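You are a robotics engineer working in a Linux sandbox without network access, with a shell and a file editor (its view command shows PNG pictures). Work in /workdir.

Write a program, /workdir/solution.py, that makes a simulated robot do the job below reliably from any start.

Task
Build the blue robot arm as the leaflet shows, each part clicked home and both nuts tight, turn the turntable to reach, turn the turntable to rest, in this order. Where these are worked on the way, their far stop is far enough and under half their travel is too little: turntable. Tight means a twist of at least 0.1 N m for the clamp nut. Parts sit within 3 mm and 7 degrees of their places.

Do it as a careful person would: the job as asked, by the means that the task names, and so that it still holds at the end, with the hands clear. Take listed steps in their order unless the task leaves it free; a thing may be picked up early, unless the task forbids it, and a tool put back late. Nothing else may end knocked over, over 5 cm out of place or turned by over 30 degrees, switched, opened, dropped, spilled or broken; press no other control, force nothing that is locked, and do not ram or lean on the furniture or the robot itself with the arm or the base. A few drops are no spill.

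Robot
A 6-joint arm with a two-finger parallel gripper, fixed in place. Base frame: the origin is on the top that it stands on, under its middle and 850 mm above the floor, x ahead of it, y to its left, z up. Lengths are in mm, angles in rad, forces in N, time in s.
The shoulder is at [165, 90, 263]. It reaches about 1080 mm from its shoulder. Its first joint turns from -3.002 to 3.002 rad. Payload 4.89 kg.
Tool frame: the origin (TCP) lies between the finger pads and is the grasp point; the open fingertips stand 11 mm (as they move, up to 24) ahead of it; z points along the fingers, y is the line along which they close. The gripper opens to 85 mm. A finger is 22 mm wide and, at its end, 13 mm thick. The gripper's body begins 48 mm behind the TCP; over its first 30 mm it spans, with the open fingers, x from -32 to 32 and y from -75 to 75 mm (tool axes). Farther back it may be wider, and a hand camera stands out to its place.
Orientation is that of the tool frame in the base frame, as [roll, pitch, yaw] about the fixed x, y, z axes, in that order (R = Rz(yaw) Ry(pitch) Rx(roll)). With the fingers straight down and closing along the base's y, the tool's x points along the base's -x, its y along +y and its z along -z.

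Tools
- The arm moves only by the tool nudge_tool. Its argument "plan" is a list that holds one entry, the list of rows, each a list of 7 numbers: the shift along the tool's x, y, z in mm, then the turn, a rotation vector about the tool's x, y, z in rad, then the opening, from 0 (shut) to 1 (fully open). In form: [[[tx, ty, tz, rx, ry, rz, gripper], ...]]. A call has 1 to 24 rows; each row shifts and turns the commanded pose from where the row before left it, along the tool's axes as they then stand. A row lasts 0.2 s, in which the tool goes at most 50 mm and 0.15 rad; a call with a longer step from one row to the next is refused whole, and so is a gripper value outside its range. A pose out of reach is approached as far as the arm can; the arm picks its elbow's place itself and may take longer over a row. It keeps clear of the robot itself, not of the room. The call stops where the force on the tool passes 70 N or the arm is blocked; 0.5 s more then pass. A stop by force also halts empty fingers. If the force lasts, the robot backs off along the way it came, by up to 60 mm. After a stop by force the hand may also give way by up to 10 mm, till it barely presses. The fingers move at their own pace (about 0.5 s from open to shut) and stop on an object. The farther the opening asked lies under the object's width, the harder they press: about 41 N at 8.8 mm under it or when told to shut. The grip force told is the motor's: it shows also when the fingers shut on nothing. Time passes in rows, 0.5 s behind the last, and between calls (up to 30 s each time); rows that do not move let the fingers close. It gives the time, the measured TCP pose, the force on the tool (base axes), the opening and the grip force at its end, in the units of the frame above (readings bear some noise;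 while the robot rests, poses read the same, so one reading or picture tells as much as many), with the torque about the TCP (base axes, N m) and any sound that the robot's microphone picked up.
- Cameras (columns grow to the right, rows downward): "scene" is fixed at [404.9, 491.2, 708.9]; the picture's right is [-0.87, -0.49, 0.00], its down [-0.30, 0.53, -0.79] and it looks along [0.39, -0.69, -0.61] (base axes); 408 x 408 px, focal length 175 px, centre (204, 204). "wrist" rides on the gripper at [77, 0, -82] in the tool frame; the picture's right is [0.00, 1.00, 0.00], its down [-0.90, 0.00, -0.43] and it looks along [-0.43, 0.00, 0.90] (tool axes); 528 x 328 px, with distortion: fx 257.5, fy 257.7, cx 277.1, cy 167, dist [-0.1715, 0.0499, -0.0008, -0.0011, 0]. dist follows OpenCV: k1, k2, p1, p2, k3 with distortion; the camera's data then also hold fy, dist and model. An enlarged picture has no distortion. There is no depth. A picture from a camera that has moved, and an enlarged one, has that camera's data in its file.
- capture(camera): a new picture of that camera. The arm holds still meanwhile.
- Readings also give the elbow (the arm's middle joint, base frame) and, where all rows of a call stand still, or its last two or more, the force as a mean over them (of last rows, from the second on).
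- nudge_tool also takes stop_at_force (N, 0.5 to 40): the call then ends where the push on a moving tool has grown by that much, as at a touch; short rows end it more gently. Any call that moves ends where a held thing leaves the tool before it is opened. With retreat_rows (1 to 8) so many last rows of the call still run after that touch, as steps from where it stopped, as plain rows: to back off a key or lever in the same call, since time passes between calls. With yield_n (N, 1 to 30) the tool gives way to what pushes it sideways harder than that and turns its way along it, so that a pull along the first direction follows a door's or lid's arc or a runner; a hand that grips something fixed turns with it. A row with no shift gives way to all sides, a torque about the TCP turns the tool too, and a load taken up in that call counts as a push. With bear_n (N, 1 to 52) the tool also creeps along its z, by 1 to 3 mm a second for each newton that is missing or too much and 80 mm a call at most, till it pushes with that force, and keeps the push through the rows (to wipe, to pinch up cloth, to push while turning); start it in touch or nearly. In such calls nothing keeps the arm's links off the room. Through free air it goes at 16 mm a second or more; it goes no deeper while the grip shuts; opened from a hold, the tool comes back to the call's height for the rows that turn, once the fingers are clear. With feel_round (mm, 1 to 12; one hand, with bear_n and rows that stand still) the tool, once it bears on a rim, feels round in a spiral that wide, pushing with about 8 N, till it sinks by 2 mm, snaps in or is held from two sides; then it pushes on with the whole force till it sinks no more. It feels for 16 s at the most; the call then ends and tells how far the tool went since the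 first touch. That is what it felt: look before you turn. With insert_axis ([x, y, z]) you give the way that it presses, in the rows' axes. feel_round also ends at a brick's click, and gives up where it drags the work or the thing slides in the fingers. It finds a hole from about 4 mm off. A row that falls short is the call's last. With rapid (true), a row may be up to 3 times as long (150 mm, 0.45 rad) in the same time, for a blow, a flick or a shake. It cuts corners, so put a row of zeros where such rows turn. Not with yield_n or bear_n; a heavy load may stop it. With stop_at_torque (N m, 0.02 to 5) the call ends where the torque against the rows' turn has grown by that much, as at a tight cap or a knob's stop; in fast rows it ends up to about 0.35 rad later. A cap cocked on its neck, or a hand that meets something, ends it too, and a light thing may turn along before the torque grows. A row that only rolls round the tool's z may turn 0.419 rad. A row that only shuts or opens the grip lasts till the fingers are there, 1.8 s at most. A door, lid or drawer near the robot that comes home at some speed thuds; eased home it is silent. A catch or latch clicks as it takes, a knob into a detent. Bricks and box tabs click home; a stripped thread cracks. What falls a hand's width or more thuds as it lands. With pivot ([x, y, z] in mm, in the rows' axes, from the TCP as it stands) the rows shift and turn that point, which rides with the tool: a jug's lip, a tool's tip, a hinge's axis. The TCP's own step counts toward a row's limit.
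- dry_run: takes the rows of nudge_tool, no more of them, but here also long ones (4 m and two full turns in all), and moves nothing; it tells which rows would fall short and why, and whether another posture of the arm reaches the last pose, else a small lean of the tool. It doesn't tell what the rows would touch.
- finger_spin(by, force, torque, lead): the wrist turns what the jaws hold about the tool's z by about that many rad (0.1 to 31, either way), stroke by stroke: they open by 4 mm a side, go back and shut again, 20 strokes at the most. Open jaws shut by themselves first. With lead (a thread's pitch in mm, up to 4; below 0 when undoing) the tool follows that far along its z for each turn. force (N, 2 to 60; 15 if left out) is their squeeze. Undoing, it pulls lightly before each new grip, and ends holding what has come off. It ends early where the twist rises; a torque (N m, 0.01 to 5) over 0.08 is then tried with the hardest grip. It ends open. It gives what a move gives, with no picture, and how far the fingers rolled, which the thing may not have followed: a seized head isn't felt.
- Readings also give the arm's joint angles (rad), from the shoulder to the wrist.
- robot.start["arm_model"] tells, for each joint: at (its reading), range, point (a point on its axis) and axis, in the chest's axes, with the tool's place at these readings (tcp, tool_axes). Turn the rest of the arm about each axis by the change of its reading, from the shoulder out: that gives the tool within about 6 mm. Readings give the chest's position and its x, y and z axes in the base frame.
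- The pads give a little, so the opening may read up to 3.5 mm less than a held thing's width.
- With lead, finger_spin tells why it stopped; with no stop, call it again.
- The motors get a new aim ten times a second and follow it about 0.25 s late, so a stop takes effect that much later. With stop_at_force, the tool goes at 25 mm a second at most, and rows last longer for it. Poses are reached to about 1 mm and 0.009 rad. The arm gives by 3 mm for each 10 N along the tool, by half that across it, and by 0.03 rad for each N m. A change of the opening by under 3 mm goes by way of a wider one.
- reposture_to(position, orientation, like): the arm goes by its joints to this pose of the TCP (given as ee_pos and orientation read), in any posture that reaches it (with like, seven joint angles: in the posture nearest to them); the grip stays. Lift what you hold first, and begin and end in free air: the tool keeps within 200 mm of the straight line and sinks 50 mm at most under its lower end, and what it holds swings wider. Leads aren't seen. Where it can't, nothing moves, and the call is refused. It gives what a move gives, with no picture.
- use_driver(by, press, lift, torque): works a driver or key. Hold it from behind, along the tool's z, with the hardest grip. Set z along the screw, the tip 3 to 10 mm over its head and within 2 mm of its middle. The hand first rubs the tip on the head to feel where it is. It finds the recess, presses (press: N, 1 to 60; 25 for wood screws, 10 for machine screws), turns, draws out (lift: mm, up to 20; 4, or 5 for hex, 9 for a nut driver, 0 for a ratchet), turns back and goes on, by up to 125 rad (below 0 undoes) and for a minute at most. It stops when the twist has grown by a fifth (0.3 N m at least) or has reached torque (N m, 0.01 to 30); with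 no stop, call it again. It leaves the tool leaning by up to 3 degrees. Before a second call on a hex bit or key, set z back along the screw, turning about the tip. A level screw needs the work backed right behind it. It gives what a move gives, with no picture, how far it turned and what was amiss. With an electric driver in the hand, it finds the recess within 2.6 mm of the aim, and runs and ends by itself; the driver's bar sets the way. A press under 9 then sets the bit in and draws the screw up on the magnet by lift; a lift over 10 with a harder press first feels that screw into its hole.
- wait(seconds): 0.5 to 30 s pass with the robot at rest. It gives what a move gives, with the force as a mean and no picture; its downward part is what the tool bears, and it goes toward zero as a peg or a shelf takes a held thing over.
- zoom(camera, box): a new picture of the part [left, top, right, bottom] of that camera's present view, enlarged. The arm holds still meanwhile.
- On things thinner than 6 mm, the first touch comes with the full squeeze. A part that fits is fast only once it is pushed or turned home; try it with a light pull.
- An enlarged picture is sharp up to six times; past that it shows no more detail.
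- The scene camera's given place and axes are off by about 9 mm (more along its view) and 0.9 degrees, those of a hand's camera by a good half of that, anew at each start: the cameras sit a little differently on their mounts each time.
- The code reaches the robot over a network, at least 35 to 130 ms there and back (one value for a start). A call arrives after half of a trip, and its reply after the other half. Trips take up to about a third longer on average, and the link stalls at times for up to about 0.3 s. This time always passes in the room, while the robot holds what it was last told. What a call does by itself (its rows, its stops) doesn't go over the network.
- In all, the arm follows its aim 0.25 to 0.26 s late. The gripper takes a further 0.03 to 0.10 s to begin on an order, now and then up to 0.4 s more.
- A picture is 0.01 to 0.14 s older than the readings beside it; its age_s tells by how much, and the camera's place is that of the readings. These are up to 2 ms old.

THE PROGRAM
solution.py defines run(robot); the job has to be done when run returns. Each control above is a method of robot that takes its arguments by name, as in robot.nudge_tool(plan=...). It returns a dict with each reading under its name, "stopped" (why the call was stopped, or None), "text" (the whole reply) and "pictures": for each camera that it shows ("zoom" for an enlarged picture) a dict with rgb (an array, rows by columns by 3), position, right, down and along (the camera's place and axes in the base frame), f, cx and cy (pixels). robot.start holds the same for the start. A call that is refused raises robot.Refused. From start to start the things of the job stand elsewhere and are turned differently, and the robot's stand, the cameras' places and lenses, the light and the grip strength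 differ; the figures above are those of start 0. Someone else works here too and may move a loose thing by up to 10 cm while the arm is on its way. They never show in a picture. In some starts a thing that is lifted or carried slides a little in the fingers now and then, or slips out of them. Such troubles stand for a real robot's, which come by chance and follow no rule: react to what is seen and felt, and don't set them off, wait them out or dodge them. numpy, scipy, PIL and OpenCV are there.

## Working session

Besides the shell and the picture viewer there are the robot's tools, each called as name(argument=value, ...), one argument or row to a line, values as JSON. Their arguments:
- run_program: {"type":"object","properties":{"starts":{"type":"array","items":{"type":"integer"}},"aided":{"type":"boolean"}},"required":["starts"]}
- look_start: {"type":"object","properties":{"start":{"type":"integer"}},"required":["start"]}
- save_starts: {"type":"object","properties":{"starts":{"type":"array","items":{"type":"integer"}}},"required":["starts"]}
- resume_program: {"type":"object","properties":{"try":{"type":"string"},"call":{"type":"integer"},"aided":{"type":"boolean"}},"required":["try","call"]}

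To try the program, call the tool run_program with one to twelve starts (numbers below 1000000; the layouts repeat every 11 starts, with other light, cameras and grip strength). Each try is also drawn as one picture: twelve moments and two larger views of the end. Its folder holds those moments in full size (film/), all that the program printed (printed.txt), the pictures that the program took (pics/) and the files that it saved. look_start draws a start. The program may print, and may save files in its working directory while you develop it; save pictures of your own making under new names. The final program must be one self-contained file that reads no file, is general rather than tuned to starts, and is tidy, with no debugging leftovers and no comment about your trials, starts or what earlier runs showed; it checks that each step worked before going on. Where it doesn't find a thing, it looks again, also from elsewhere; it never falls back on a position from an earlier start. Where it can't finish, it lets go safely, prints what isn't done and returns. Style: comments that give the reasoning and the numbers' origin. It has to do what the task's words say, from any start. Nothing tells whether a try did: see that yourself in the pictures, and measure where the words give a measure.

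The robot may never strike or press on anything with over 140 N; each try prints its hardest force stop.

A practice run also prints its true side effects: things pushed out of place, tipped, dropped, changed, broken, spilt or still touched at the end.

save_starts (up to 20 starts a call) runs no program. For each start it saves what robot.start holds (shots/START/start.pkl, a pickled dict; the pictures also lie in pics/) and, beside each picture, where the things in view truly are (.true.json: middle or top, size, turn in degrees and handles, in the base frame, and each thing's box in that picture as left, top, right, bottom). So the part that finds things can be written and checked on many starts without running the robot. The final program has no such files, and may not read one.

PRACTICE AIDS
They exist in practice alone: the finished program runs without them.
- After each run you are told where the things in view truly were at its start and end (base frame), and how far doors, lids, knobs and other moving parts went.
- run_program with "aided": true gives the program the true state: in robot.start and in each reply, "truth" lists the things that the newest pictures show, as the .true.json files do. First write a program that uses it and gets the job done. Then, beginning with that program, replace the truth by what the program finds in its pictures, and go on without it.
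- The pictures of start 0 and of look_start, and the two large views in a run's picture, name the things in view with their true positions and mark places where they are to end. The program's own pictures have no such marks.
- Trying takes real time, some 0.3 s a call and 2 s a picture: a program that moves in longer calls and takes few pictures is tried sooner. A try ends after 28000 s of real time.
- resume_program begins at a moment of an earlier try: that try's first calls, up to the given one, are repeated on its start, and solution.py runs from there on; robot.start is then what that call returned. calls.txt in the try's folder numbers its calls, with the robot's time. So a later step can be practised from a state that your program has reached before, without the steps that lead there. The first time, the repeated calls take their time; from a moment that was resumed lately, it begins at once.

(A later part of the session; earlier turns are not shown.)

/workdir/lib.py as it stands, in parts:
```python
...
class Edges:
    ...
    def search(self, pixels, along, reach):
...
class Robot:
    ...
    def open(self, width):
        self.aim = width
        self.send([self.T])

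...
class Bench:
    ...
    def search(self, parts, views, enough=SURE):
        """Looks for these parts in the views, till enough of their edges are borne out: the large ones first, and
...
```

```bash
cd /workdir && cat src/g_plan.py
```

```text
# ---------------------------------------------------------------- planning
# Choices are made by cost: 1 is a slight drawback, such as a hand that leans by 45 degrees; infinity can't be done.

ROOM, TIGHT = 12.0, 7.0       # how much wider than a part the fingers open; the lesser where things are close
APPROACH = 30.0               # the hand comes to a grip, and leaves it, along its own axis over this far
HOVER = 12.0                  # a part is brought this far over the mouth of its seat
AGAIN = 5.0                   # the cost of putting a part down to take it anew
STEEPEST = 1.15               # the most that the hand leans at a part on the bench: then its body is about to touch
LOW = 70.0                    # the height to go across at: loose parts stand up to 50 mm high, and someone may move them
LINK = 62.0                   # the radius of the wrist's housings, with some to spare


@functools.lru_cache(None)
def swept(width, room=0.0, travel=0.0):
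    """The boxes that the hand fills while it opens by room and draws back by travel."""
    shut, opened = hand_boxes(width), hand_boxes(min(FULL, width + room))
    boxes = np.stack([np.minimum(shut[:, 0], opened[:, 0]) - travel * Z, np.maximum(shut[:, 1], opened[:, 1])], 1)
    boxes[4:] += [[-2], [2]]      # only the fingers' ends are known exactly
    return boxes


def box_corners(boxes):
    return boxes[:, list(itertools.product((0, 1), repeat=3)), (0, 1, 2)].reshape(-1, 3)


def nearest(points, boxes):
    """The least distance from points to boxes, up to 20 mm."""
    points = points[np.all((points > boxes[:, 0].min(0) - 20) & (points < boxes[:, 1].max(0) + 20), axis=1)].astype(np.float32)
    low, high = boxes.astype(np.float32).transpose(1, 2, 0)[..., None]
    outside = np.maximum(np.maximum(low - points.T[:, None], points.T[:, None] - high), 0)
    return np.sqrt(np.square(outside).sum(0).min(initial=400))


def crowding(clearance):
    """The cost of passing this near to something: poses are reached to about 1 mm, and things are seen to 0.5."""
    return np.inf if clearance < 1.5 else 0.15 * max(0.0, 5 - clearance) ** 2


def over_ground(height):
    """The clearance that a height counts as: the ground is known well, and a light touch on it does no harm."""
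    return height + 2.3 if height > 1.2 else 0.0


def cheapest(bounds, extra):
    """The index for which bounds[index] + extra(*index) is least, and that sum; extra is dear and never below 0."""
    best, least = None, np.inf
    for flat in np.argsort(bounds, axis=None):
        index = np.unravel_index(flat, bounds.shape)
        if bounds[index] >= least:
            break
        total = bounds[index] + extra(*index)
        if total < least:
            best, least = index, total
    return best, least


def within_reach(T):
    """This tool pose, leaned out or in no more than the arm needs to reach it."""
    sideways = cross(unit((T[:3, 3] - FIRST_AXIS) * (1, 1, 0)), Z)
    for lean in sorted(np.arange(-0.8, 0.81, 0.1), key=abs):
        leaned = tool_pose(T[:3, 3], apply(pose(turn=lean * sideways), T[:3, 2]), np.clip(roll_of(T), 0.001 - ROLL, ROLL - 0.001))
        if links(leaned) is not None:
            return leaned
    return T


class Space:
    """The free room over the bench, with these parts left out and more (solid, pose) pairs put in.

    Things are taken as points on their skins: all of them within 100 mm of near, a few of them elsewhere.
    """

    def __init__(self, bench, but=(), near=None, more=()):
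        self.bench, self.things = bench, bench.things(but) + list(more)
        points = np.vstack([apply(T, solid.skin) for solid, T in self.things])
        points = points[points[:, 2] > bench.ground(points) + 0.5]
        self.points = self.few = points[np.unique(np.floor(points / 6) @ (1, 1e3, 1e6), return_index=True)[1]]
        if near is not None:
            self.points = np.vstack([self.few, points[np.linalg.norm(points - near, axis=1) < 100]])
        self.tall = self.few[self.few[:, 2] > 45]

    def off_furniture(self, points, radius=0.0):
        """The leaflet leans on its stand right behind the base, before a cabinet: all stays in front of both."""
        _, y, z = apply(inv(self.bench.base), points).T
        return np.all((y + 1.2 * radius < np.minimum(75 + 0.7 * z, 260)) | (z - radius > 450))

    def arm_fits(self, T):
        points = links(T)
        if points is None:
            return False
        points = np.vstack([points, (points[1:] + points[:-1]) / 2])
        return (points[:, 2].min() > LINK + 15 and self.off_furniture(points, LINK)
                and np.square(self.tall[:, None] - points).sum(2).min(initial=np.inf) > LINK ** 2)

    def room_round(self, T, boxes):
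        """How far boxes at this pose stay from everything."""
        corners = apply(T, box_corners(boxes))
        over = over_ground((corners[:, 2] - self.bench.ground(corners, spare=2)).min())
        return min(over, nearest(apply(inv(T), self.points), boxes)) if over and self.off_furniture(corners) else 0.0

    def clearance(self, T, boxes):
        """How far the hand, given as boxes, stays from everything at this tool pose (0 where the arm can't be so)."""
        room = self.room_round(T, boxes)
        return room if room and self.arm_fits(T) else 0.0

    def grip_cost(self, T, width, room, lift):
        """The cost of being at this grip with the fingers open, and of rising from it by lift with them shut."""
        if links(T) is None or links(drawn_back(T, APPROACH)) is None or links(raised(T, lift)) is None:
            return np.inf
        cost = crowding(self.clearance(T, swept(width, room, APPROACH)))
        for height in (0.3 * lift, lift):
            if cost < np.inf and self.clearance(raised(T, height), swept(width)) < 2:
                return np.inf
        return cost + 0.03 * roll_of(T) ** 2

    def spots(self, part):
        """Points on the parts board to put a part down at: the emptiest first, and those in easy reach."""
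        spots = apply(self.bench.board, [(x, y, BOARD[2]) for x in range(-200, 201, 20) for y in range(-60, 61, 20)])
        free = np.array([np.linalg.norm((self.few - spot)[:, :2], axis=1).min() for spot in spots])
        far = np.linalg.norm((spots - FIRST_AXIS)[:, :2], axis=1)
        inside = (BOARD[:2] - abs(apply(inv(self.bench.board), spots)[:, :2])).min(1)
        return spots[np.argsort((np.maximum(0, part.solid.reach + 45 - free) / 20) ** 2 + ((far - 630) / 200) ** 2
                                + (np.maximum(0, part.solid.reach + 25 - inside) / 20) ** 2)]

    def route(self, start, goal, bodies, margin=15):
        """Poses to go by from start to goal: up, across at a safe height and down; None if no way is found.

        bodies are (pose in the tool's frame, boxes) pairs: the hand and what it holds.
        """
        def room(T):
            return min(self.room_round(T @ H, boxes) for H, boxes in bodies) if self.arm_fits(T) else 0.0

        ends = [(T[:3, 3], 0.7 * room(T)) for T in (start, goal)]

        def clear(*stops):
            for A, B in zip(stops, stops[1:]):
                for T in between(A, B, 25, 0.15):
                    # The margin is kept from everything, but for near the ends, which may be closer themselves.
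                    wanted = min([margin] + [own + 0.01 * margin * np.linalg.norm(T[:3, 3] - end) for end, own in ends])
                    if room(T) < wanted or links(T) is None:
                        return False
            return True

        def exits(T, height):
            """Ways from an end up to this height: straight, or first out from under whatever is over it."""
            front, inward = -self.bench.base[:3, 1], unit((FIRST_AXIS - T[:3, 3]) * (1, 1, 0))
            for away in (np.zeros(3), -80 * T[:3, 2], 100 * front + 30 * Z, 200 * front + 30 * Z, 100 * inward + 30 * Z,
                         30 * Z - 100 * inward):
                out = within_reach(shifted(T, away))
                top = within_reach(raised(out, max(0, height - out[2, 3])))
                if clear(T, out, top):
                    yield [out, top]

        def lowest(T):
            return min(apply(T @ H, box_corners(boxes))[:, 2].min() for H, boxes in bodies)

        if len(bodies) > 1 and lowest(start) < LOW - 10 and gap(start, goal)[0] > 40:
            # The board lies 4 cm from the bench's edge. Parts cross it low, so that one that slips won't bounce off.
            way = [within_reach(raised(T, LOW - lowest(T))) for T in [start] + between(start, goal, 70, 0.6)]
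            way = list(itertools.takewhile(lambda T: apply(inv(self.bench.board), T[:3, 3])[1] < 110 and room(T) > margin, way))
            rest = way and lowest(way[-1]) > LOW - 10 and clear(start, *way) and self.route(way[-1], goal, bodies)
            if rest:
                return way + rest
        hang = max(T[2, 3] - lowest(T) for T in (start, goal))
        low = LOW + hang
        if (min(start[2, 3], goal[2, 3]) > low or gap(start, goal)[0] < 40) and clear(start, goal):
            return [goal]
        detour = apply(self.bench.base, (-200, -240, 0))
        for height in sorted({low, max(low, start[2, 3], goal[2, 3]), max(low, 200), 290 + hang}):
            for up, down in itertools.product(*(itertools.islice(exits(T, height), 3) for T in (start, goal))):
                A, B = up[-1], down[-1]
                middle = within_reach(tool_pose(detour + height * Z, A[:3, 2] + B[:3, 2] - Z, (roll_of(A) + roll_of(B)) / 2))
                for via in ([], [middle]):
                    if clear(A, *via, B):
                        stops = [start] + up + via + down[::-1] + [goal]
                        return [Q for P, Q in zip(stops, stops[1:]) if max(gap(P, Q)) > 0.01]
        return self.route(start, goal, bodies, 7) if margin > 7 else None

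    def stance(self, target, distance, rolls, acrosses, unlike=None, aside=0.3):
        """A free tool pose from which the camera sees target, at this distance and one of these rolls and angles
        across the picture. Where there is a choice it looks from 30 degrees off plumb, and unlike another sight line."""
        leans = [np.zeros(3)] + [np.tan(lean) * level(k * np.pi / 4) for lean in (0.15, 0.3, 0.45, 0.6, 0.8) for k in range(8)]
        poses, costs = [], []
        for lean, roll in itertools.product(leans, rolls):
            R = tool_pose(target, -Z - lean, roll)[:3, :3]
            for across in acrosses:
                ray = R @ unit([-np.tan(aside), np.tan(across), 1])
                poses.append(pose(target - distance * ray - R @ CAMERA[:3, 3], R))
                costs.append(4 * lean @ lean + 0.2 * abs(roll) + (len(acrosses) > 1) * ((angle(ray, -Z) - 0.55) / 0.25) ** 2
                             + (0 if unlike is None else (max(0, 0.9 - angle(ray, unlike)) / 0.2) ** 2))
        blockers = [(solid, T) for solid, T in self.things if apply(T, solid.corners)[:, 2].max() > target[2] + 60]
        spots = target + 20 * np.array([Z, X + Z, Y + Z, Z - X, Z - Y])

        def hindrance(k):
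            if self.clearance(poses[k], swept(FULL)) < 18:
                return np.inf
            return 2.0 * hidden(spots, apply(poses[k], CAMERA[:3, 3]), blockers).sum()

        best, _ = cheapest(np.array(costs), hindrance)
        return None if best is None else poses[best[0]]


class Grasps:
    """The ways to hold a part: tool poses in its frame, with their widths and what speaks against them."""

    def __init__(self, part):
        self.part, rows = part, []
        for *spans, axis, turn in (grip + (0.0,) * (5 - len(grip)) for grip in part.grips):
            R, spans = pose(turn=turn * Z)[:3, :3], np.array(spans, float)
            lines = [[spans[k].mean()] if k == axis else np.arange(spans[k, 0] + 0.25, spans[k, 1], 0.5) for k in range(3)]
            face = np.array(list(itertools.product(*lines))) @ R.T
            close, width = R[:, axis], round(np.ptp(spans[axis]), 1)
            for slope in np.arange(24) * np.pi / 12:
                ahead = R @ (np.cos(slope) * np.roll(X, axis + 1) + np.sin(slope) * np.roll(X, axis + 2))
                rows += self.across_face(face, close, ahead, width)
        self.G, self.width, self.hold, self.push = (np.array(column) for column in zip(*rows))
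        self.own_cost = functools.lru_cache(None)(self.own_cost)
        self.failures = np.zeros(len(rows))

    def across_face(self, face, close, ahead, width):
        """The grasps on a face (given as points half a mm apart) with the fingers pointing along ahead."""
        side, centre, rows = cross(close, ahead), face.mean(0), []
        turns = [axes(ahead, sign * side) for sign in SIDES]
        deep, wide = (face - centre) @ ahead, (face - centre) @ side
        weight = (self.part.weight_at - centre) @ np.column_stack([ahead, side])
        count = max(1, int((wide.max() + 3) / 5))
        for offset in 5.0 * np.arange(-count, count + 1):
            d, w = deep[abs(wide - offset) < 11], wide[abs(wide - offset) < 11]
            for depth in (4.5, 6, 8, 11, 14):
                tip = d.min() + depth
                sure = 0.25 * np.count_nonzero((abs(w - offset) < 9.5) & (d < tip - 1.5))       # mm2, if it is 1.5 mm off
                if sure < 10 or tip > d.max() + 3.5:
                    continue
                touch = np.array([d[d < tip], w[d < tip]])
                middle = touch.mean(1)
                spread = np.sqrt(touch.var(1).sum())          # friction resists a twist in proportion to this
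                hold = ((2.5 / spread) ** 2 + 40 / sure + np.square((weight - middle) / 12 / spread).sum()
                        + ((middle[1] - offset) / 12) ** 2 + (depth / 30) ** 2)
                lever = np.hypot(*(centre + middle[0] * ahead + middle[1] * side)[:2])      # it goes home along its own z axis
                push = (lever / 2.5 / spread) ** 2
                if self.part.threaded and (ahead[2] > -0.999 or offset):
                    push = np.inf                             # the wrist has to spin it about that axis
                rows += [(pose(centre + side * offset + ahead * (tip - fingertip(width)), R), width, hold, push) for R in turns]
        return rows

    def own_cost(self, g):
        """The cost of the part's other features being in the hand's way."""
        points = apply(inv(self.G[g]), self.part.solid.skin)
        boxes, beside = swept(self.width[g], ROOM, APPROACH), abs(points[:, 1]) > self.width[g] / 2 + 0.7
        return crowding(min(nearest(points[beside], boxes[:4]), nearest(points[::3], boxes[4:])))

    def slant(self, R, steepest):
        """For each of the part's symmetries and each grasp: the cost of the hand's lean if the part is turned so."""
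        ups = np.array([R[2, :3] @ S[:3, :3] for S in self.part.symmetries])
        lean = np.arccos(np.clip(-ups @ self.G[:, :3, 2].T, -1, 1))
        return np.where(lean < steepest, (lean / 0.8) ** 2, np.inf)

    def headroom(self, R):
        """For each of the part's symmetries and each grasp: how far the open hand's lowest point is over the part's."""
        ups = np.array([R[2, :3] @ S[:3, :3] for S in self.part.symmetries])
        heights = np.einsum("si,gij->sgj", ups, self.G[:, :3])
        over = heights[..., 3] - (self.part.solid.corners @ ups.T).min(0)[:, None]
        for width in set(self.width):
            over[:, self.width == width] += (heights[:, self.width == width, :3] @ box_corners(swept(width, ROOM)).T).min(2)
        return over

    def taking(self, R):
        """For each grasp: the cost of using it on the part lying so on an empty, level surface."""
        return (self.slant(R, STEEPEST) + np.vectorize(lambda height: crowding(over_ground(height)))(self.headroom(R))).min(0)

    def leaving(self, R):
        """For each of the part's symmetries and each grasp: the cost of letting it go in this attitude. It has to fall
        a few mm where the hand would meet the ground first."""
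        drop = np.maximum(0, 2 - self.headroom(R))
        return self.slant(R, STEEPEST) + np.where(drop < 12, drop / 2, np.inf)

    def releases(self):
        """The ways to put the part down, as (the number of a resting attitude, the attitude that it is let go in, the
        cost for each grasp). Let go on a corner it topples, so it can be turned farther than the hand can lean."""
        part, ways = self.part, []
        for rest, (R, steady) in enumerate(zip(part.rests, part.steadiness)):
            for tilt, k in [(0, 0), *itertools.product((0.3, 0.6, 0.9, 1.15, 1.35), range(8))]:
                tilted, farther = (pose(turn=a * level(k * np.pi / 4))[:3, :3] @ R for a in (tilt, tilt + 0.15))
                if not tilt or (part.falls_to(tilted[2], R) and part.falls_to(farther[2], R)):
                    fall = np.subtract(*(((part.weight_at - part.solid.corners) @ A[2]).max() for A in (tilted, R)))
                    risk = (0.35 / steady) ** 2 * (1 + fall / 3) + (tilt > 0) + 2 * tilt
                    ways.append((rest, tilted, self.leaving(tilted).min(0) + risk))
        return ways

    def spurn(self, g):
        """Makes a grasp that has failed, and those like it, dearer: by twice as much each time."""
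        alike = (self.width == self.width[g]) & (self.G[:, :3, 2] @ self.G[g, :3, 2] > 0.95)
        self.hold = self.hold + 1.5 * alike * 2 ** self.failures
        self.failures += alike


# The grasp's number, the part's pose that it goes with, how much wider the fingers open, whether it leads straight
# to the seat, how far askew it comes, and the cost of the whole way to the seat.
Step = collections.namedtuple("Step", "g T room straight twist cost")


class Planner:
    """Finds how to get a part to its seat: in one go, or by putting it down in between, turned or within better reach."""

    def __init__(self, bench, part, more=(), gone=()):
        self.bench, self.part, self.grasps = bench, part, part.grasps
        self.seat = bench.seat_of(part)
        self.here, self.there = (Space(bench, [part, *gone], apply(T, part.solid.centre), more) for T in (part.T, self.seat))
        self.seat_slant = self.grasps.slant(self.seat, 1.65)
        self.seat_bound = self.seat_slant.min(0) + self.grasps.push
        self.at_seat = functools.lru_cache(None)(self.at_seat)

    def at_seat(self, g):
        """The seat's pose (of those that look alike) that suits this grasp, and the cost beyond seat_bound."""
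        G, width, seats = self.grasps.G[g], self.grasps.width[g], [self.seat @ S for S in self.part.symmetries]
        best, cost = cheapest(self.seat_slant[:, g] - np.nan_to_num(self.seat_slant[:, g].min(), posinf=0),
                              lambda s: self.there.grip_cost(seats[s] @ G, width, TIGHT, self.part.depth + HOVER))
        return (None if best is None else seats[best[0]]), cost

    def at_rest(self, space, T, g):
        """How wide the fingers open for this grasp on the part lying at T, and the cost."""
        G, width = self.grasps.G[g], self.grasps.width[g]
        cost = space.grip_cost(T @ G, width, ROOM, 35)
        tight = 0.7 + space.grip_cost(T @ G, width, TIGHT, 35) if cost > 0.7 else np.inf
        return (ROOM, cost) if cost <= tight else (TIGHT, tight)

    def by_parking(self, onward):
        """For each grasp: the cost of putting the part down from it and going on, given that of going on from each rest."""
        return AGAIN + np.min([cost + onward[rest] for rest, _, cost in self.grasps.releases], axis=0)

    def onward(self):
        """For each resting attitude: the cost of the best way on to the seat, and its first grasp."""
        grasps = self.grasps
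        takings = [grasps.taking(R) + grasps.hold for R in self.part.rests]
        ways = [cheapest(cost + self.seat_bound,
                         lambda g: np.inf if grasps.own_cost(g) == np.inf else grasps.own_cost(g) + self.at_seat(g)[1])
                for cost in takings]
        for _ in range(2):
            later = self.by_parking([cost for _, cost in ways])
            ways = [min(way, cheapest(cost + later, grasps.own_cost), key=lambda way: way[1]) for way, cost in zip(ways, takings)]
        return [cost for _, cost in ways], [index and index[0] for index, _ in ways]

    def first_step(self, straight=True, twist=0.0):
        """The best way to begin, or None; unless straight is allowed it is one that puts the part down again.

        With a twist the fingers come that much askew, so that they turn the part where it lies as they shut.
        """
        grasps = self.grasps
        bounds = grasps.slant(self.part.T, STEEPEST) + grasps.hold

        @functools.lru_cache(None)
        def taking(s, g):
            if grasps.own_cost(g) == np.inf:
                return None, None, np.inf
            T = self.part.T @ self.part.symmetries[s]
            T, room, cost = self.twisting(T, g, twist) if twist else (T, *self.at_rest(self.here, T, g))
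            return T, room, cost + grasps.own_cost(g)

        best, cost = None, np.inf
        if straight:
            best, cost = cheapest(bounds + self.seat_bound, lambda s, g: taking(s, g)[2] if taking(s, g)[2] == np.inf
                                  else taking(s, g)[2] + self.at_seat(g)[1])
        if cost > AGAIN + 2:
            other, longer = cheapest(bounds + self.by_parking(self.onward[0]), lambda s, g: taking(s, g)[2])
            if longer < cost:
                best, cost, straight = other, longer, False
        return best and Step(best[1], *taking(*best)[:2], straight, twist, cost)

    def twisting(self, T, g, twist):
        """For a grasp that comes askew: the pose into which it turns the part, how wide it opens, and the cost."""
        G, width, skin = self.grasps.G[g], self.grasps.width[g], self.part.solid.skin[::3]
        turned = about(apply(T @ G, Z * (fingertip(width) - 4)), twist * Z) @ T
        room = round(ROOM + 24 * np.tan(abs(twist)) + width * (1 / np.cos(twist) - 1))
        cost = self.here.grip_cost(turned @ G, width, room, 10) if width + room < FULL else np.inf
        if cost < np.inf:
            points = apply(turned, skin)
            if (nearest(apply(inv(turned @ G) @ T, skin), swept(width + room, 0, APPROACH)) < 2
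                    or np.any(points[:, 2] < self.bench.ground(points) - 1.5) or self.bench.taken(points, self.part)):
                cost = np.inf
        return turned, room, cost

    def shove(self):
        """For a part that cannot be gripped where it lies: a push that takes it to where it can be, or else farthest
        into the open, with the hand's pose and opening at its start. None if there is no such push."""
        bench, part, grasps = self.bench, self.part, self.grasps
        points, weight = apply(part.T, part.solid.skin[::2]), apply(part.T, part.weight_at)

        def astray(point):
            """How far a point is beyond the room between the board's front and the back of the base."""
            return (abs(apply(inv(bench.board), point)[:2] - (0, 95)) - (305, 170)).max()

        def hemmed(point):
            return np.linalg.norm(point - bench.board[:3, 3]) - 2 * np.linalg.norm(point - bench.base[:3, 3])

        def pushes():
            lesser = []
            for far, k in itertools.product((30, 60, 100, 140), range(16)):
                push = far * level(heading(bench.board[:3, 0]) + k * np.pi / 8)
                if astray(weight + push) > max(0, astray(weight)) or any(
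                        np.mean(bench.ground(moved) > moved[:, 2] + 2) > 0.02 or bench.taken(moved, part)
                        for moved in points + np.linspace(push / 6, push, 6)[:, None]):
                    continue
                end, space = bench.tipped(part, shifted(part.T, push)), Space(bench, [part], weight + push)
                _, cost = cheapest(grasps.slant(end, 0.9) + grasps.hold, lambda s, g: np.inf if grasps.own_cost(g) == np.inf
                                   else grasps.own_cost(g) + self.at_rest(space, end @ part.symmetries[s], g)[1])
                if cost < 6:
                    yield push
                elif far < 100 and hemmed(weight + push) < hemmed(weight):
                    lesser.append(push)
            yield from sorted(lesser, key=lambda push: hemmed(weight + push))

        for push in pushes():
            for width, side in ((0, 0), (70, 1), (70, -1)):
                T = self.behind(points, weight, push, width, side)
                if T is not None:
                    return push, T, width
        return None

    def behind(self, points, weight, push, width, side):
        """A pose from which a fingertip (side 1 or -1; with 0, both) can push through the weight of a thing with these
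        points, or None."""
        hand, way, tip = swept(width, 0, APPROACH), unit(push), pose((0, -side * (width / 2 + 6), -fingertip(width)))
        leans = [np.zeros(3)] + [np.tan(lean) * level(heading(way) + k * np.pi / 4) for lean in (0.25, 0.5, 0.8) for k in range(8)]
        heights = np.unique(self.bench.ground(weight + np.linspace(-30 * way, push, 8))) + 2.5
        for lean, height, aside, k in itertools.product(leans, heights, (0, 6, -6), range(4)):
            T = pose(weight + aside * cross(Z, way), axes(lean - Z, level(heading(way) + k * np.pi / 2))) @ tip
            T = raised(T, height - apply(T, box_corners(hand))[:, 2].min())
            if links(T) is None or self.here.clearance(shifted(T, -10 * way), hand) < 2.5:
                continue
            while nearest(apply(inv(T), points), hand) < 3:
                T = shifted(T, -2 * way)
            touches = nearest(apply(inv(shifted(T, 9 * way + 1.5 * Z)), points), swept(width)[:4]) == 0
            if touches and all(self.here.clearance(shifted(T, step), hand) > 2.5 for step in np.linspace(0 * push, push + 4 * way, 8)):
                return T
        return None

    def parking(self, g, H):
        """Where on the parts board to put down the part, held by grasp g at H in the tool's frame, so that it can be
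        taken on from there, even once the whole arm is built: its pose as it is let go, and as it will lie then.
        None if there is no such place."""
        bench, part, grasps = self.bench, self.part, self.grasps
        onward, following = self.onward
        space = Space(bench, [part], more=bench.to_come(part))
        spots, corners = space.spots(part)[:40], part.solid.corners
        turns = [pose(turn=Z * k * np.pi / 6)[:3, :3] for k in range(12)]
        for rest, tilted, costs in sorted(grasps.releases, key=lambda way: way[2][g] + onward[way[0]])[:6]:
            if costs[g] + onward[rest] == np.inf:
                break
            R, G = part.rests[rest], grasps.G[following[rest]]
            S = part.symmetries[grasps.leaving(tilted)[:, g].argmin()]
            again = min(part.symmetries, key=lambda S: (R[2] @ (S @ G)[:3, :3]) @ Z + abs((R[2] @ (S @ G)[:3, :3]) @ Y))
            foot = corners[(corners @ tilted[2]).argmin()]
            drop = max(0, 2 - ((apply(S @ inv(H), box_corners(swept(grasps.width[g], ROOM))) - foot) @ tilted[2]).min())

            def poses(i, k):
                lying = bench.laid(part, turns[k] @ R, spots[i])
                return pose((*apply(lying, foot)[:2], BOARD[2] + drop), turns[k] @ tilted) @ pose(-foot) @ S, lying

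            def trouble(i, k):
                leaving, lying = poses(i, k)
                if (np.any(abs(apply(inv(bench.board) @ lying, corners)[:, :2]) > np.subtract(BOARD[:2], 6))
                        or min(nearest(apply(inv(T), space.few), part.solid.boxes) for T in (leaving, lying)) < 14):
                    return np.inf
                cost = space.grip_cost(leaving @ inv(H), grasps.width[g], ROOM, 35)
                return cost if cost == np.inf else cost + self.at_rest(space, lying @ again, following[rest])[1]

            best, _ = cheapest(np.add.outer(0.3 * np.arange(len(spots)), np.zeros(len(turns))), trouble)
            if best:
                return poses(*best)
        return None
```

```bash
cd /workdir && cat src/c_vision.py; cat ed.py
```

```text
# ---------------------------------------------------------------- pictures

# Middle hue and its half width (degrees), then the saturations between which the colour becomes sure.
HUES = {"blue": (229, 17, 0.18, 0.5), "green": (163, 28, 0.15, 0.45), "red": (1, 11, 0.35, 0.65),
        "purple": (270, 22, 0.15, 0.45), "orange": (26, 11, 0.6, 0.8), "gold": (41, 11, 0.64, 0.8),
        "wood": (33, 14, 0.15, 0.3)}


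def ramp(x, zero, one):
    return np.clip((x - zero) / (one - zero), 0, 1)


def colour_maps(rgb):
    """For each pixel of a white-balanced picture (the bench reads 1), how well it goes with each of COLOURS (0 to 255)."""
    hue, saturation, value = cv2.split(cv2.cvtColor(rgb + np.float32(0.01), cv2.COLOR_RGB2HSV))
    maps = np.full(rgb.shape[:2] + (len(COLOURS),), 255, np.uint8)
    vivid = saturation * np.clip(0.6 + 0.45 * value, 1, 1.3)        # strong light washes colours out
    lit = 255 * ramp(value, 0.02, 0.05)
    for name, (middle, width, pale, strong) in HUES.items():
        off = np.abs((hue - middle + 180) % 360 - 180)
        maps[..., COLOURS.index(name)] = ramp(off, 1.5 * width, 0.8 * width) * ramp(vivid, pale, strong) * lit
    plain = ramp(saturation, 0.5, 0.3)
    maps[..., COLOURS.index("black")] = 255 * np.maximum(ramp(value, 0.3, 0.12), 0.3 * plain)
    maps[..., COLOURS.index("white")] = 255 * plain * ramp(value, 0.08, 0.25)
    maps[..., COLOURS.index("grey")] = 255 * np.maximum(plain, 0.3)
    # Brass is golden only in places; elsewhere it gleams or mirrors the bench.
    sheen = np.maximum(0.7 * ramp(abs(hue - 44), 24, 14) * ramp(saturation, 0.05, 0.2), 0.3 * plain)
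    maps[..., COLOURS.index("brass")] = np.maximum(maps[..., COLOURS.index("gold")], 255 * sheen)
    return maps


def white_of(rgb):
    """How the white bench reads in a picture: the bright ones among its pale pixels, short of glare."""
    pixels = rgb[::3, ::3].reshape(-1, 3).astype(float)
    pixels = pixels[(pixels.min(1) > 0.6 * pixels.max(1)) & (pixels.max(1) < 254)]
    if len(pixels) < 50:
        return np.full(3, 200.0)
    return np.median(pixels[np.argsort(pixels.sum(1))[int(0.6 * len(pixels)):int(0.9 * len(pixels))]], 0)


class View:
    """An enlarged picture (these have no distortion) with its camera's pose."""

    def __init__(self, picture, mount, white):
        self.rgb = picture["rgb"].astype(np.float32) / np.asarray(white, np.float32)
        self.f = picture["f"]
        self.centre = np.array([picture["cx"], picture["cy"]]) - 0.5      # a pixel's middle is at its number
        self.centre_pixel = np.array(self.rgb.shape[1::-1]) / 2
        self.told = pose(picture["position"], axes(picture["along"], np.asarray(picture["right"], float)))
        self.mount = mount
        self.hand = None              # (solid, pose) of the fingers, which hide a part of the picture
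        self.levels = {}

    @property
    def camera(self):
        return self.told @ self.mount

    def project(self, points):
        local = apply(inv(self.camera), points)
        return self.centre + self.f * local[..., :2] / local[..., 2:], local[..., 2]

    def rays(self, pixels):
        flat = (np.asarray(pixels, float) - self.centre) / self.f
        return unit(np.concatenate([flat, np.ones_like(flat[..., :1])], -1)) @ self.camera[:3, :3].T

    def on_plane(self, pixels, z):
        rays, origin = self.rays(pixels), self.camera[:3, 3]
        return origin + rays * (z - origin[2]) / rays[..., 2:]

    def inside(self, pixels, margin=0):
        return np.all((pixels >= margin) & (pixels <= np.array(self.rgb.shape[1::-1]) - 1 - margin), axis=-1)

    def scale(self, point):
        """Pixels for each mm at this point."""
        return self.f / self.project(point)[1]

    def blurred(self, step):
        """Tones and colour maps, smoothed for reading at every step-th pixel."""
        if step not in self.levels:
            soft = cv2.GaussianBlur(self.rgb, (0, 0), 0.7 * step)
            self.levels[step] = soft, colour_maps(soft)
        return self.levels[step]


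def sample(image, pixels):
    pixels = pixels.astype(np.float32)
    return cv2.remap(image, pixels[..., 0], pixels[..., 1], cv2.INTER_LINEAR, borderMode=cv2.BORDER_REPLICATE)


def lookup(maps, pixels, channel):
    u = np.clip(np.rint(pixels[..., 0]).astype(int), 0, maps.shape[1] - 1)
    v = np.clip(np.rint(pixels[..., 1]).astype(int), 0, maps.shape[0] - 1)
    return maps[v, u, channel] / 255


# ---------------------------------------------------------------- fitting solids to pictures

def hidden(points, origin, blockers):
    """Which of these points lie behind one of the (solid, pose) pairs, seen from origin."""
    mask = np.zeros(len(points), bool)
    rays, far = unit(points - origin), np.linalg.norm(points - origin, axis=1)
    for solid, T in blockers:
        middle = apply(T, solid.centre) - origin
        near = np.flatnonzero(~mask & ((rays @ middle) ** 2 >= middle @ middle - solid.reach ** 2))
        if len(near):
            mask[near] = solid.cast(apply(inv(T), origin), rays[near] @ T[:3, :3])[0] < far[near] - 1.5
    return mask


def outline(solid, origin, most=500, aside=0.5):
    """The edge points of a solid that show from origin, all in the solid's own frame.

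    Returns their numbers, places, the directions across them and the colours on their two sides
    (-1 where the background shows).
    """
    e = solid.edges
    look = unit(e[:, :3] - origin)
    facing1, facing2 = (look * e[:, 6:9]).sum(1) < 0, (look * e[:, 9:12]).sum(1) < 0
    bend = (e[:, 6:9] * e[:, 9:12]).sum(1)
    rim = facing1 != facing2
    end_on = np.abs((look * e[:, 3:6]).sum(1)) > 0.95
    index = np.flatnonzero((rim | (facing1 & (bend < 0.9))) & ~end_on)
    if len(index) > most:
        index = index[np.linspace(0, len(index) - 1, most).astype(int)]
    e, look, rim, bend = e[index], look[index], rim[index], bend[index]
    outward = e[:, 6:9] + e[:, 9:12]
    across = unit(np.cross(e[:, 3:6], look))
    across *= np.where((across * outward).sum(1) < 0, -1, 1)[:, None]
    # A rounded edge shows where the sight line grazes it, or, seen from the front, at its crest.
    points = e[:, :3] + e[:, 12:13] * (np.where(rim[:, None], across, unit(outward)) - outward / (1 + bend[:, None]))
    far = np.linalg.norm(e[:, :3] - origin, axis=1)
    free = solid.cast(origin, look, shrink=0.05)[0] > far - 0.3
    index, points, across, far, corner = index[free], points[free], across[free], far[free], e[free, :3]
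    colours, normals = [], []
    for sign in (-1, 1):
        length, face = solid.cast(origin, unit(corner + sign * aside * across - origin))
        colours.append(np.where(np.isfinite(length), solid.colours[solid.owner[face]], -1))
        normals.append(solid.planes[face, :3])
    shows = (colours[0] != colours[1]) | ((colours[0] >= 0) & ((normals[0] * normals[1]).sum(1) < 0.9))
    return index[shows], points[shows], across[shows], np.column_stack(colours)[shows]


class Edges:
    """A solid's edge points in one view, each with the likeliest picture edges found across it."""

    def __init__(self, solid, T, view, reach, blockers, most):
        origin = view.camera[:3, 3]
        index, points, across, colours = outline(solid, apply(inv(T), origin), most)
        world = apply(T, points)
        pixels, depth = view.project(world)
        keep = view.inside(pixels, 3) & (depth > 20)
        keep[keep] = ~hidden(world[keep], origin, list(blockers) + ([view.hand] if view.hand else []))
        self.view, self.index, self.points, self.colours = view, index[keep], points[keep], colours[keep]
        pixels, world = pixels[keep], world[keep]
        along = unit(view.project(world + 0.1 * solid.edges[self.index, 3:6] @ T[:3, :3].T)[0] - pixels)
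        normal = along[:, ::-1] * [1, -1]
        side = view.project(world + 0.1 * across[keep] @ T[:3, :3].T)[0] - pixels
        self.normal = normal * np.where((normal * side).sum(1) < 0, -1, 1)[:, None]
        self.scale = view.scale(apply(T, solid.centre))
        self.found = self.worth = np.zeros((0, 4))
        if len(pixels):
            self.search(pixels, along, reach)

    def search(self, pixels, along, reach):
        step = int(np.clip(2 ** np.floor(np.log2(reach * self.scale / 8)), 1, 4))
        half = int(reach * self.scale / step) + 4
        tones, maps = self.view.blurred(step)
        line = pixels[:, None] + step * np.arange(-half, half + 1)[:, None] * self.normal[:, None]
        profile = sum(sample(tones, line + k * step * along[:, None]) for k in (-2, 0, 2)) / 3
        change = np.square(profile[:, 2:] - profile[:, :-2])
        slope = np.sqrt(change.sum(2))
        before, here, after = slope[:, :-2], slope[:, 1:-1], slope[:, 2:]
        contrast = (change[:, 1:-1] / (4 * profile[:, 2:-2] + 0.08)).sum(2)       # grain grows with the root of the light
        worth = np.where((here >= before) & (here > after), contrast / (contrast + 0.035 ** 2), 0)
        # The colours on both sides have to be the solid's; a background is anything but the same colour.
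        inner, outer = self.colours[:, :1], self.colours[:, 1:]
        own = np.where(inner < 0, outer, inner)
        distinct = own <= COLOURS.index("black")
        for colour, beside in ((inner, line[:, :-4]), (outer, line[:, 4:])):
            match = lookup(maps, beside, np.where(colour < 0, own, colour))
            worth = worth * np.where(colour >= 0, 0.1 + 0.9 * match, 1 - 0.75 * distinct * match)
        worth = worth * self.view.inside(line[:, 2:-2], 1)
        best = np.argsort(-worth, axis=1)[:, :4]
        before, here, after, self.worth = (np.take_along_axis(a, best, 1) for a in (before, here, after, worth))
        fraction = np.clip(0.5 * (after - before) / np.maximum(2 * here - before - after, 1e-6), -0.5, 0.5)
        self.found = (pixels * self.normal).sum(1)[:, None] + step * (best + 2 - half + fraction)

    def misses(self, T):
        """From each edge point to its candidates, in mm at the solid's distance."""
        return (self.found - (self.view.project(apply(T, self.points))[0] * self.normal).sum(1)[:, None]) / self.scale

    def pulls(self, T, spread):
        """For each point: its expected miss, its weight, and how a shift of the point would change the miss."""
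        miss = self.misses(T)
        spread = np.hypot(spread, 0.6 / self.scale)
        chance = self.worth * np.exp(-0.5 * (miss / spread) ** 2)
        total = chance.sum(1)
        camera = self.view.camera
        local = apply(inv(camera), apply(T, self.points))
        lever = np.column_stack([self.normal, -(self.normal * local[:, :2]).sum(1) / local[:, 2]])
        lever *= self.view.f / self.scale / local[:, 2:]
        weight = total / (total + 0.15) / spread ** 2
        return (chance * miss).sum(1) / (total + 1e-9), weight, lever @ camera[:3, :3].T

    def support(self, T):
        """For each point, from 0 to 1: whether the picture has a fitting edge right there."""
        spread = np.hypot(0.3, 0.8 / self.scale)
        return (self.worth * np.exp(-0.5 * (self.misses(T) / spread) ** 2)).max(1, initial=0)


def borne_out(found, T):
    """The share of a solid's edges that the pictures show: the geometric mean over the two main directions, so that
    a few long lines which happen to run along it count for little."""
    shown = weight = 0.0
    for edges in found:
        spans = edges.normal[:, :, None] * edges.normal[:, None, :]
        whole = spans.sum(0) + 4 * np.eye(2)
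        share = np.linalg.det(np.tensordot(edges.support(T), spans, 1)) / np.linalg.det(whole)
        shown += len(spans) * np.sqrt(max(share, 0))
        weight += len(spans)
    return shown / max(weight, 30)


def twisted(T, twist, point):
    return pose(twist[:3]) @ about(point, twist[3:]) @ T


SPREADS = np.array([0.5, 0.5, 0.35, 0.35, 0.25, 0.25, 0.18, 0.18])      # shares of the reach, narrowing step by step
ALIKE = 0.2                                                             # neighbouring points err alike: five count as one
CLOSELY, WIDELY = (3, 1.5, 1), (12, 6, 3, 1.5)                          # how far edges are sought, round by round
score_of = operator.itemgetter(1)                                       # of a (pose, score) pair


def fit(solid, T, views, reaches, blockers=(), loose=(20, 20, 20, 1, 1, 1), frame=None, most=400, first=None):
    """Moves a solid till its edges lie on the pictures' edges. Returns its pose and the share of edges borne out.

    reaches tells how far (mm) edges are sought in each round, and loose how far the pose may be from the given one:
    mm along and rad about the axes of frame (if none is given, the base's axes through the solid's middle).
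    The search begins at the pose first, if that is given.
    """
    prior, frame = T, pose(apply(T, solid.centre)) if frame is None else frame
    hinge = apply(inv(T), frame[:3, 3])
    T = T if first is None else first
    turned = np.kron(np.eye(2), frame[:3, :3])
    stiffness = turned @ np.diag(1 / np.square(loose)) @ turned.T
    for reach in reaches:
        found = [Edges(solid, T, view, reach, blockers, most) for view in views]
        for spread in reach * SPREADS:
            middle = apply(T, hinge)
            A, b = stiffness.copy(), stiffness @ np.r_[frame[:3, 3] - middle, rotvec(prior @ inv(T))]
            for edges in found:
                miss, weight, lever = edges.pulls(T, spread)
                J = np.hstack([lever, np.cross(apply(T, edges.points) - middle, lever)])
                A += ALIKE * J.T @ (J * weight[:, None])
                b += ALIKE * J.T @ (weight * miss)
            T = twisted(T, np.linalg.solve(A, b), middle)
    return T, borne_out(found, T)


def calibrate(solid, T, views):
    """Finds the camera's true pose in its told one, from views all round a solid that stands on the bench.

    The views' common mount is changed in place. Returns the solid's pose and each view's share of edges borne out.
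    """
    def alone(view):
        """The solid's pose as this view has it: views rolled against each other may disagree by 4 cm."""
        guesses = T, Sketch(view, 3).match(solid, T)[0]
        return max((fit(solid, P, [view], WIDELY, loose=(12, 12, 12, 0.02, 0.02, 0.05)) for P in guesses), key=score_of)[0]

    mount = views[0].mount
    stiffness = 1 / np.square([6, 6, 12, 0.02, 0.02, 0.02, 50, 50, 1])      # the told pose's errors; the solid is free
    for reach in (40, 6, 3, 1.5, 1):
        found = [Edges(solid, T, view, reach, (), 700) if reach < 40 else Edges(solid, alone(view), view, 1.5, (), 700) for view in views]
        for spread in reach * SPREADS:
            A, b = np.diag(stiffness), -stiffness * np.r_[mount[:3, 3], rotvec(mount), np.zeros(3)]
            for edges in found:
                miss, weight, lever = edges.pulls(T, spread)
                points, camera = apply(T, edges.points), edges.view.camera
                J = np.hstack([-lever @ camera[:3, :3], -np.cross(points - camera[:3, 3], lever) @ camera[:3, :3],
                               lever[:, :2], np.cross(points - T[:3, 3], lever)[:, 2:]])
                A += ALIKE * J.T @ (J * weight[:, None])
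                b += ALIKE * J.T @ (weight * miss)
            step = np.linalg.solve(A, b)
            mount[:] = mount @ pose(step[:3], step[3:6])
            T = twisted(T, np.r_[step[6:8], 0, 0, 0, step[8]], T[:3, 3])
    return T, [borne_out([edges], T) for edges in found]


# ---------------------------------------------------------------- searching pictures for solids

BINS = 8          # directions of edges that are told apart
WINDOW = 18       # how far round a seed is searched, in a sketch's pixels
BORDER = 90       # room round a sketch for a window and the longest part


class Sketch:
    """A view brought down to about one pixel for each grain (mm): its edges by direction, and its colours."""

    def __init__(self, view, grain):
        self.view, self.grain = view, grain
        self.shrink = min(1.0, 1 / (grain * view.scale(view.on_plane(view.centre_pixel, 0))))
        soft = cv2.GaussianBlur(view.rgb, (0, 0), 0.5 / self.shrink)
        small = cv2.resize(soft, None, fx=self.shrink, fy=self.shrink, interpolation=cv2.INTER_LINEAR)
        tones = np.sqrt(small + np.float32(0.02))
        du, dv = (cv2.Sobel(tones, -1, *order) / 4 for order in ((1, 0), (0, 1)))
        uu, uv, vv = (du * du).sum(2), (du * dv).sum(2), (dv * dv).sum(2)
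        strength = uu + vv + 0.04 ** 2
        layers = [cv2.dilate(np.maximum((np.cos(a) * (uu - vv) + 2 * np.sin(a) * uv) / strength, 0).astype(np.float32),
                             np.ones((3, 3))) for a in 2 * np.pi * np.arange(BINS) / BINS]
        self.colours = colour_maps(small) / np.float32(255)
        layers = [cv2.blur(layer, (2, 2)) for layer in layers] + list(np.moveaxis(self.colours, 2, 0))
        # Beyond the picture's border all that can be said is "perhaps".
        self.layers = np.pad(np.uint8(np.multiply(layers, 255)), [(0, 0), (BORDER,) * 2, (BORDER,) * 2], constant_values=77)
        self.middle = np.array(small.shape[1::-1]) // 2

    def pixels(self, points):
        return (self.view.project(points)[0] + 0.5) * self.shrink - 0.5

    def rays_end(self, pixels, z):
        return self.view.on_plane((np.asarray(pixels, float) + 0.5) / self.shrink - 0.5, z)

    def blobs(self, colour, area):
        """Seeds on the patches of this colour that may hold a thing which shows about area (mm2) of it."""
        mask = cv2.morphologyEx(np.uint8(self.colours[..., COLOURS.index(colour)] > 0.5), cv2.MORPH_CLOSE, np.ones((3, 3)))
        count, labels, stats, _ = cv2.connectedComponentsWithStats(mask)
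        seeds = []
        for k in range(1, count):
            share = stats[k, cv2.CC_STAT_AREA] * self.grain ** 2 / area
            if 0.2 < share < 8:
                spots = np.argwhere(labels == k)[:, ::-1]
                # A patch that is too large may be several things that touch: its ends are tried too.
                offsets = spots - spots.mean(0)
                along = offsets @ np.linalg.eigh(offsets.T @ offsets)[1][:, 1]
                shares = np.array_split(spots[np.argsort(along)], int(share + 0.6)) if share > 1.4 else []
                seeds += [part.mean(0) for part in [spots] + shares]
        return seeds

    def match(self, solid, T, anywhere=False):
        """The pose at which the solid fits best if it is shifted a little (or anywhere) from this one, and how well."""
        half, stride = (self.middle, 2) if anywhere else (np.array([WINDOW, WINDOW]), 1)
        windows = np.lib.stride_tricks.sliding_window_view(self.layers, 2 * half[::-1] + 1, (1, 2))[..., ::stride, ::stride]
        origin = self.view.camera[:3, 3]
        index, points, across, colours = outline(solid, apply(inv(T), origin), 80 if anywhere else 120, 1.5)
        points, across = apply(T, points), across @ T[:3, :3].T
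        here = self.pixels(points)
        du, dv = (self.pixels(points + solid.edges[index, 3:6] @ T[:3, :3].T) - here).T
        direction = np.rint(np.arctan2(du, -dv) * BINS / np.pi).astype(int) % BINS

        def mean(layer, pixels):
            u, v = np.clip(np.rint(pixels).astype(int) + BORDER - half, 0, np.subtract(windows.shape[2:0:-1], 1)).T
            return windows[layer, v, u].sum(0, np.uint16) / (255 * max(len(u), 1))

        beside = np.stack([self.pixels(points + side * max(1.5, self.grain) * across) for side in (-1, 1)], 1)
        own, known = colours.max(1), colours >= 0
        rim = ~known[:, 1] & (own >= 0) & (own <= COLOURS.index("black"))
        score = (mean(direction, here) * (0.25 + 0.75 * mean(BINS + colours[known], beside[known]))
                 * (1 - 0.6 * mean(BINS + own[rim], 2 * beside[rim, 1] - here[rim])))
        v, u = np.unravel_index(score.argmax(), score.shape)
        middle = apply(T, solid.centre)
        return shifted(T, self.rays_end(self.pixels(middle) + (stride * u, stride * v) - half, middle[2]) - middle), score[v, u]
def sub(f,a,b,n=1):
    f='src/'+f if not f.startswith(('src/','x_','/')) else f
    s=open(f).read(); assert s.count(a)==n,(f,a,s.count(a)); open(f,'w').write(s.replace(a,b))
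def cut(f,a,b,new):
    f='src/'+f if not f.startswith(('src/','x_','/')) else f
    s=open(f).read(); assert s.count(a)==1,(f,a,s.count(a)); i=s.index(a); j=s.index(b,i+1) if b else len(s); open(f,'w').write(s[:i]+new+s[j:])
```

```bash
cd /workdir && cat t29.py; python3 t29.py 024 028
```

```text
import glob,re,collections,numpy as np,sys
np.set_printoptions(precision=1,suppress=True,linewidth=200)
home=collections.defaultdict(list); sit=collections.defaultdict(list); first=collections.defaultdict(list); reg=collections.defaultdict(list)
for f in sum((glob.glob('/workdir/runs/%s_*/log.txt'%r) for r in sys.argv[1:]),[]):
    name=None; touch=None
    for l in open(f):
        m=re.search(r'== (.*?) +(ASIDE )?rt',l)
        if m: name=m[1]; touch=None
        m=re.search(r"stop_at_force': [34]\} h=(\S+)",l)
        if m and touch is None: touch=float(m[1])
        m=re.search(r'home True \[(.*?)\]\[(.*?)\]',l)
        if m: home[name].append(np.array((m[1]+' '+m[2]).split(),float)); first[name].append(touch if touch is not None else -5)
        m=re.search(r"sits (.*?) True \S+ \S+ \[(.*?)\]\[(.*?)\] \['o\d+'\]",l)
        if m: sit[m[1]].append(np.array((m[2]+' '+m[3]).split(),float))
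        m=re.search(r"regard \S+ \S+ drift \S+ \[(.*?)\]\[(.*?)\]",l)
        if m: reg[name].append(np.array((m[1]+' '+m[2]).split(),float))
for k in home:
    h=np.array(home[k]); print('%-18s'%k,len(h),'home',np.median(h,0),'sd',h.std(0)[:3],'sits',np.median(sit[k],0)[:3],'regard',np.median(reg[k],0)[:3],'rim touches',sum(t>7 for t in first[k]))
battery pack       19 home [-0.6 -0.1  0.8  0.1 -0.4  0. ] sd [0.3 0.2 0.4] sits [-0.3 -0.1  0.3] regard [-0.2 -0.2  0. ] rim touches 15
control board      19 home [-0.7 -0.3 -0.1 -0.1  0.2 -0.1] sd [0.4 0.2 0.3] sits [-0.9 -0.3  0.1] regard [-0.2 -0.2 -0.1] rim touches 0
shoulder servo     19 home [-0.2 -0.3  0.1 -0.2 -0.1  0.1] sd [0.3 0.2 0.4] sits [-0.1 -0.3 -0.1] regard [-0.1 -0.3  0. ] rim touches 6
clamp bar          18 home [ 0.2  0.2  0.5  0.   0.  -0.2] sd [0.5 0.5 0.4] sits [-0.1  0.2  1.1] regard [ 0.  -0.3  0. ] rim touches 3
upper arm          19 home [ 0.1 -0.2 -0.3 -0.1 -0.2  0. ] sd [0.3 0.6 0.5] sits [ 0.1  0.3 -0.1] regard [0.6 0.  0.3] rim touches 2
elbow servo        19 home [-0.2  0.2 -0.2 -0.2  0.   0. ] sd [0.3 0.3 0.3] sits [-0.2  0.2 -0.2] regard [0.2 0.  0.2] rim touches 0
servo clip         19 home [ -0.2  -0.5   0.1   0.4   0.  179.8] sd [0.2 0.4 0.4] sits [-0.4  0.3 -0.4] regard [-0.2 -0.1 -0.2] rim touches 1
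forearm            19 home [ 0.1  0.4 -0.2  0.1 -0.1  0. ] sd [0.4 0.3 0.5] sits [ 0.1  0.5 -0.1] regard [-0.1 -0.1  0. ] rim touches 0
claw plate         19 home [-0.2 -0.1 -0.8 -0.1  0.2  0. ] sd [0.4 0.5 0.4] sits [ 0.  -0.2 -0.4] regard [ 0.2 -0.1  0.1] rim touches 3
claw servo         19 home [0.1 0.2 0.1 0.  0.  0.1] sd [0.4 0.4 0.6] sits [ 0.5  0.1 -0.1] regard [-0.1 -0.2 -0.1] rim touches 0
green claw finger  19 home [-0.2  0.2 -0.3  0.  -0.3  0. ] sd [0.4 0.6 0.9] sits [ 0.3  0.2 -0.3] regard [-0.2 -0.2 -0.2] rim touches 6
blue claw finger   19 home [-0.4 -0.1 -0.6 -0.1 -0.1 -0.1] sd [0.5 0.5 0.8] sits [-0.3  0.1 -0.2] regard [-0.1  0.   0. ] rim touches 10
```

```bash
cd /workdir && cat > t30.py <<'E'
import glob,re,collections,numpy as np,sys
np.set_printoptions(precision=2,suppress=True,linewidth=200)
last=collections.defaultdict(list); first=collections.defaultdict(list)
for f in sum((sorted(glob.glob('/workdir/runs/%s_*/log.txt'%r)) for r in sys.argv[1:]),[]):
    for l in open(f):
        m=re.search(r"sits (.*?) (True|False) (\S+) (\S+) \[.*?\]\[.*?\] ?(.*)",l)
        if m: (first if m[5].count("'o")==1 else last)[m[1]].append(float(m[3]))
for k in last: print('%-18s'%k,len(last[k]),np.sort(last[k])[:5],np.median(last[k]),'| first',np.sort(first[k])[:4])
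E
python3 t30.py 024 028
```

```text
battery pack       21 [0.35 0.36 0.36 0.36 0.36] 0.38 | first [0.45 0.47 0.51 0.52]
control board      21 [0.39 0.4  0.41 0.42 0.42] 0.45 | first [0.52 0.53 0.53 0.54]
shoulder servo     21 [0.23 0.24 0.26 0.26 0.27] 0.31 | first [0.51 0.51 0.52 0.53]
clamp bar          21 [0.41 0.43 0.44 0.44 0.45] 0.47 | first [0.48 0.5  0.5  0.5 ]
left clamp nut     21 [0.45 0.46 0.47 0.48 0.48] 0.52 | first [0.54 0.54 0.55 0.55]
right clamp nut    21 [0.4  0.4  0.4  0.41 0.41] 0.45 | first [0.49 0.49 0.51 0.51]
upper arm          21 [0.22 0.23 0.24 0.25 0.26] 0.29 | first [0.51 0.58 0.59 0.61]
elbow servo        21 [0.14 0.15 0.16 0.18 0.18] 0.19 | first [0.57 0.59 0.59 0.61]
servo clip         21 [0.53 0.57 0.61 0.61 0.64] 0.68 | first [0.63 0.65 0.66 0.67]
forearm            20 [0.34 0.34 0.35 0.36 0.36] 0.395 | first [0.41 0.49 0.49 0.5 ]
claw plate         20 [0.38 0.39 0.42 0.42 0.43] 0.45 | first [0.57 0.6  0.6  0.61]
claw servo         20 [0.37 0.38 0.38 0.39 0.39] 0.42 | first [0.55 0.59 0.6  0.6 ]
green claw finger  20 [0.39 0.41 0.41 0.41 0.42] 0.45 | first [0.1  0.13 0.48 0.5 ]
blue claw finger   18 [0.51 0.53 0.53 0.55 0.55] 0.57 | first [0.52 0.53 0.54 0.54]
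```

```bash
cd /workdir && grep -n "sits green claw finger False" runs/024_*/log.txt runs/028_*/log.txt; cat ov.py; cat dv.py | head -40
```

```text
runs/028_start34/log.txt:159:1136   sits green claw finger False 0.10 0.59 [ 0.8 -3.8 -0.1][ 0.8 -0.5  1. ] ['o64']
runs/028_start42/log.txt:149:1227   sits green claw finger False 0.13 0.56 [ 1.2 -3.8  0.4][ 0.7 -0.5  1.2] ['o60']
import sys,cv2,numpy as np,glob
# usage: ov.py RUN S:n S:n ... -> m.png
ims=[]
for a in sys.argv[2:]:
    s,n=a.split(':'); ims.append(cv2.imread('runs/%03d_start%s/o%03d.jpg'%(int(sys.argv[1]),s,int(n))))
k=2 if len(ims)<=4 else 3
h,w=ims[0].shape[:2]
ims=[cv2.resize(i,(w,h)) for i in ims]
while len(ims)%k: ims.append(np.zeros_like(ims[0]))
cv2.imwrite('m.png',np.vstack([np.hstack(ims[i:i+k]) for i in range(0,len(ims),k)]))
import pickle,json,glob,time,sys
exec(open('/workdir/lib.py').read())
np.set_printoptions(suppress=True,precision=2,linewidth=200)
def show(T): return '%s %s'%(T[:3,3].round(1),Rotation.from_matrix(T[:3,:3]).as_euler('xyz',degrees=True).round(1))
def truth(s):
    out=[]
    for f in sorted(glob.glob('/workdir/shots/%d/pics/*.true.json'%s)):
        for t in json.load(open(f))['things']:
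            if not any(o['name']==t['name'] and o['centre']==t['centre'] for o in out): out.append(t)
    return out
def mkview(d,mount,white):
    v=View(dict(rgb=d['rgb'],f=d['f'],cx=d['centre'][0]+.5,cy=d['centre'][1]+.5,position=d['told'][:3,3],along=d['told'][:3,2],right=d['told'][:3,0]),mount,white)
    v.hand=hand_solid(d['width']),d['T']; v.kind=d.get('kind'); return v
def overlay(view,items,zoom=1):
    im=(255*np.clip(view.rgb[...,::-1]*.85,0,1)**.6).astype(np.uint8).copy()
    im=cv2.resize(im,None,fx=zoom,fy=zoom)
    for solid,T in items:
        e=Edges(solid,T,view,1,[],500)
        if len(e.points):
            for p,s in zip(view.project(apply(T,e.points))[0],e.support(T)): cv2.circle(im,tuple(int(k) for k in ((p+.5)*zoom-.5)*16),12,(0,255,255) if s>.3 else (255,0,255),-1,cv2.LINE_AA,4)
    return im
def montage(ims,cols,name='m.png'):
    ims=list(ims)
    while len(ims)%cols: ims.append(ims[0]*0)
    cv2.imwrite(name,np.vstack([np.hstack(ims[i:i+cols]) for i in range(0,len(ims),cols)]))

import re,os
from PIL import Image
class Run:
    """views of a run, by time"""
    def __init__(s,r,st):
        s.d=glob.glob('/workdir/runs/%03d_start%d'%(r,st))[0]; s.log=open(s.d+'/log.txt').read().split('\n')
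        l=[x for x in s.log if 'calibrated True' in x][0]; n=[float(v) for v in re.findall(r'-?\d+\.?\d*',l.split('True')[1])]
        s.base=pose(n[:3],np.radians(n[5])*Z); s.mount=pose(n[6:9],np.array(n[9:12])/1000)
        s.calls=[(int(a.split()[0]),float(a.split()[1])) for a in open(s.d+'/calls.txt') if 'zoom' in a and a.split()[0].isdigit()]
        s.files=sorted(glob.glob(s.d+'/pics/*_zoom.png'),key=lambda f:int(os.path.basename(f).split('_')[0]))
        s.white=white_of(np.array(Image.open(s.files[1]).convert('RGB')))
    def view(s,i,width=85):
        f=s.files[i]; d=json.load(open(f[:-3]+'json')); d['rgb']=np.array(Image.open(f).convert('RGB'))
        v=View(d,s.mount,s.white); v.hand=hand_solid(width),v.told@inv(CAMERA); return v
```

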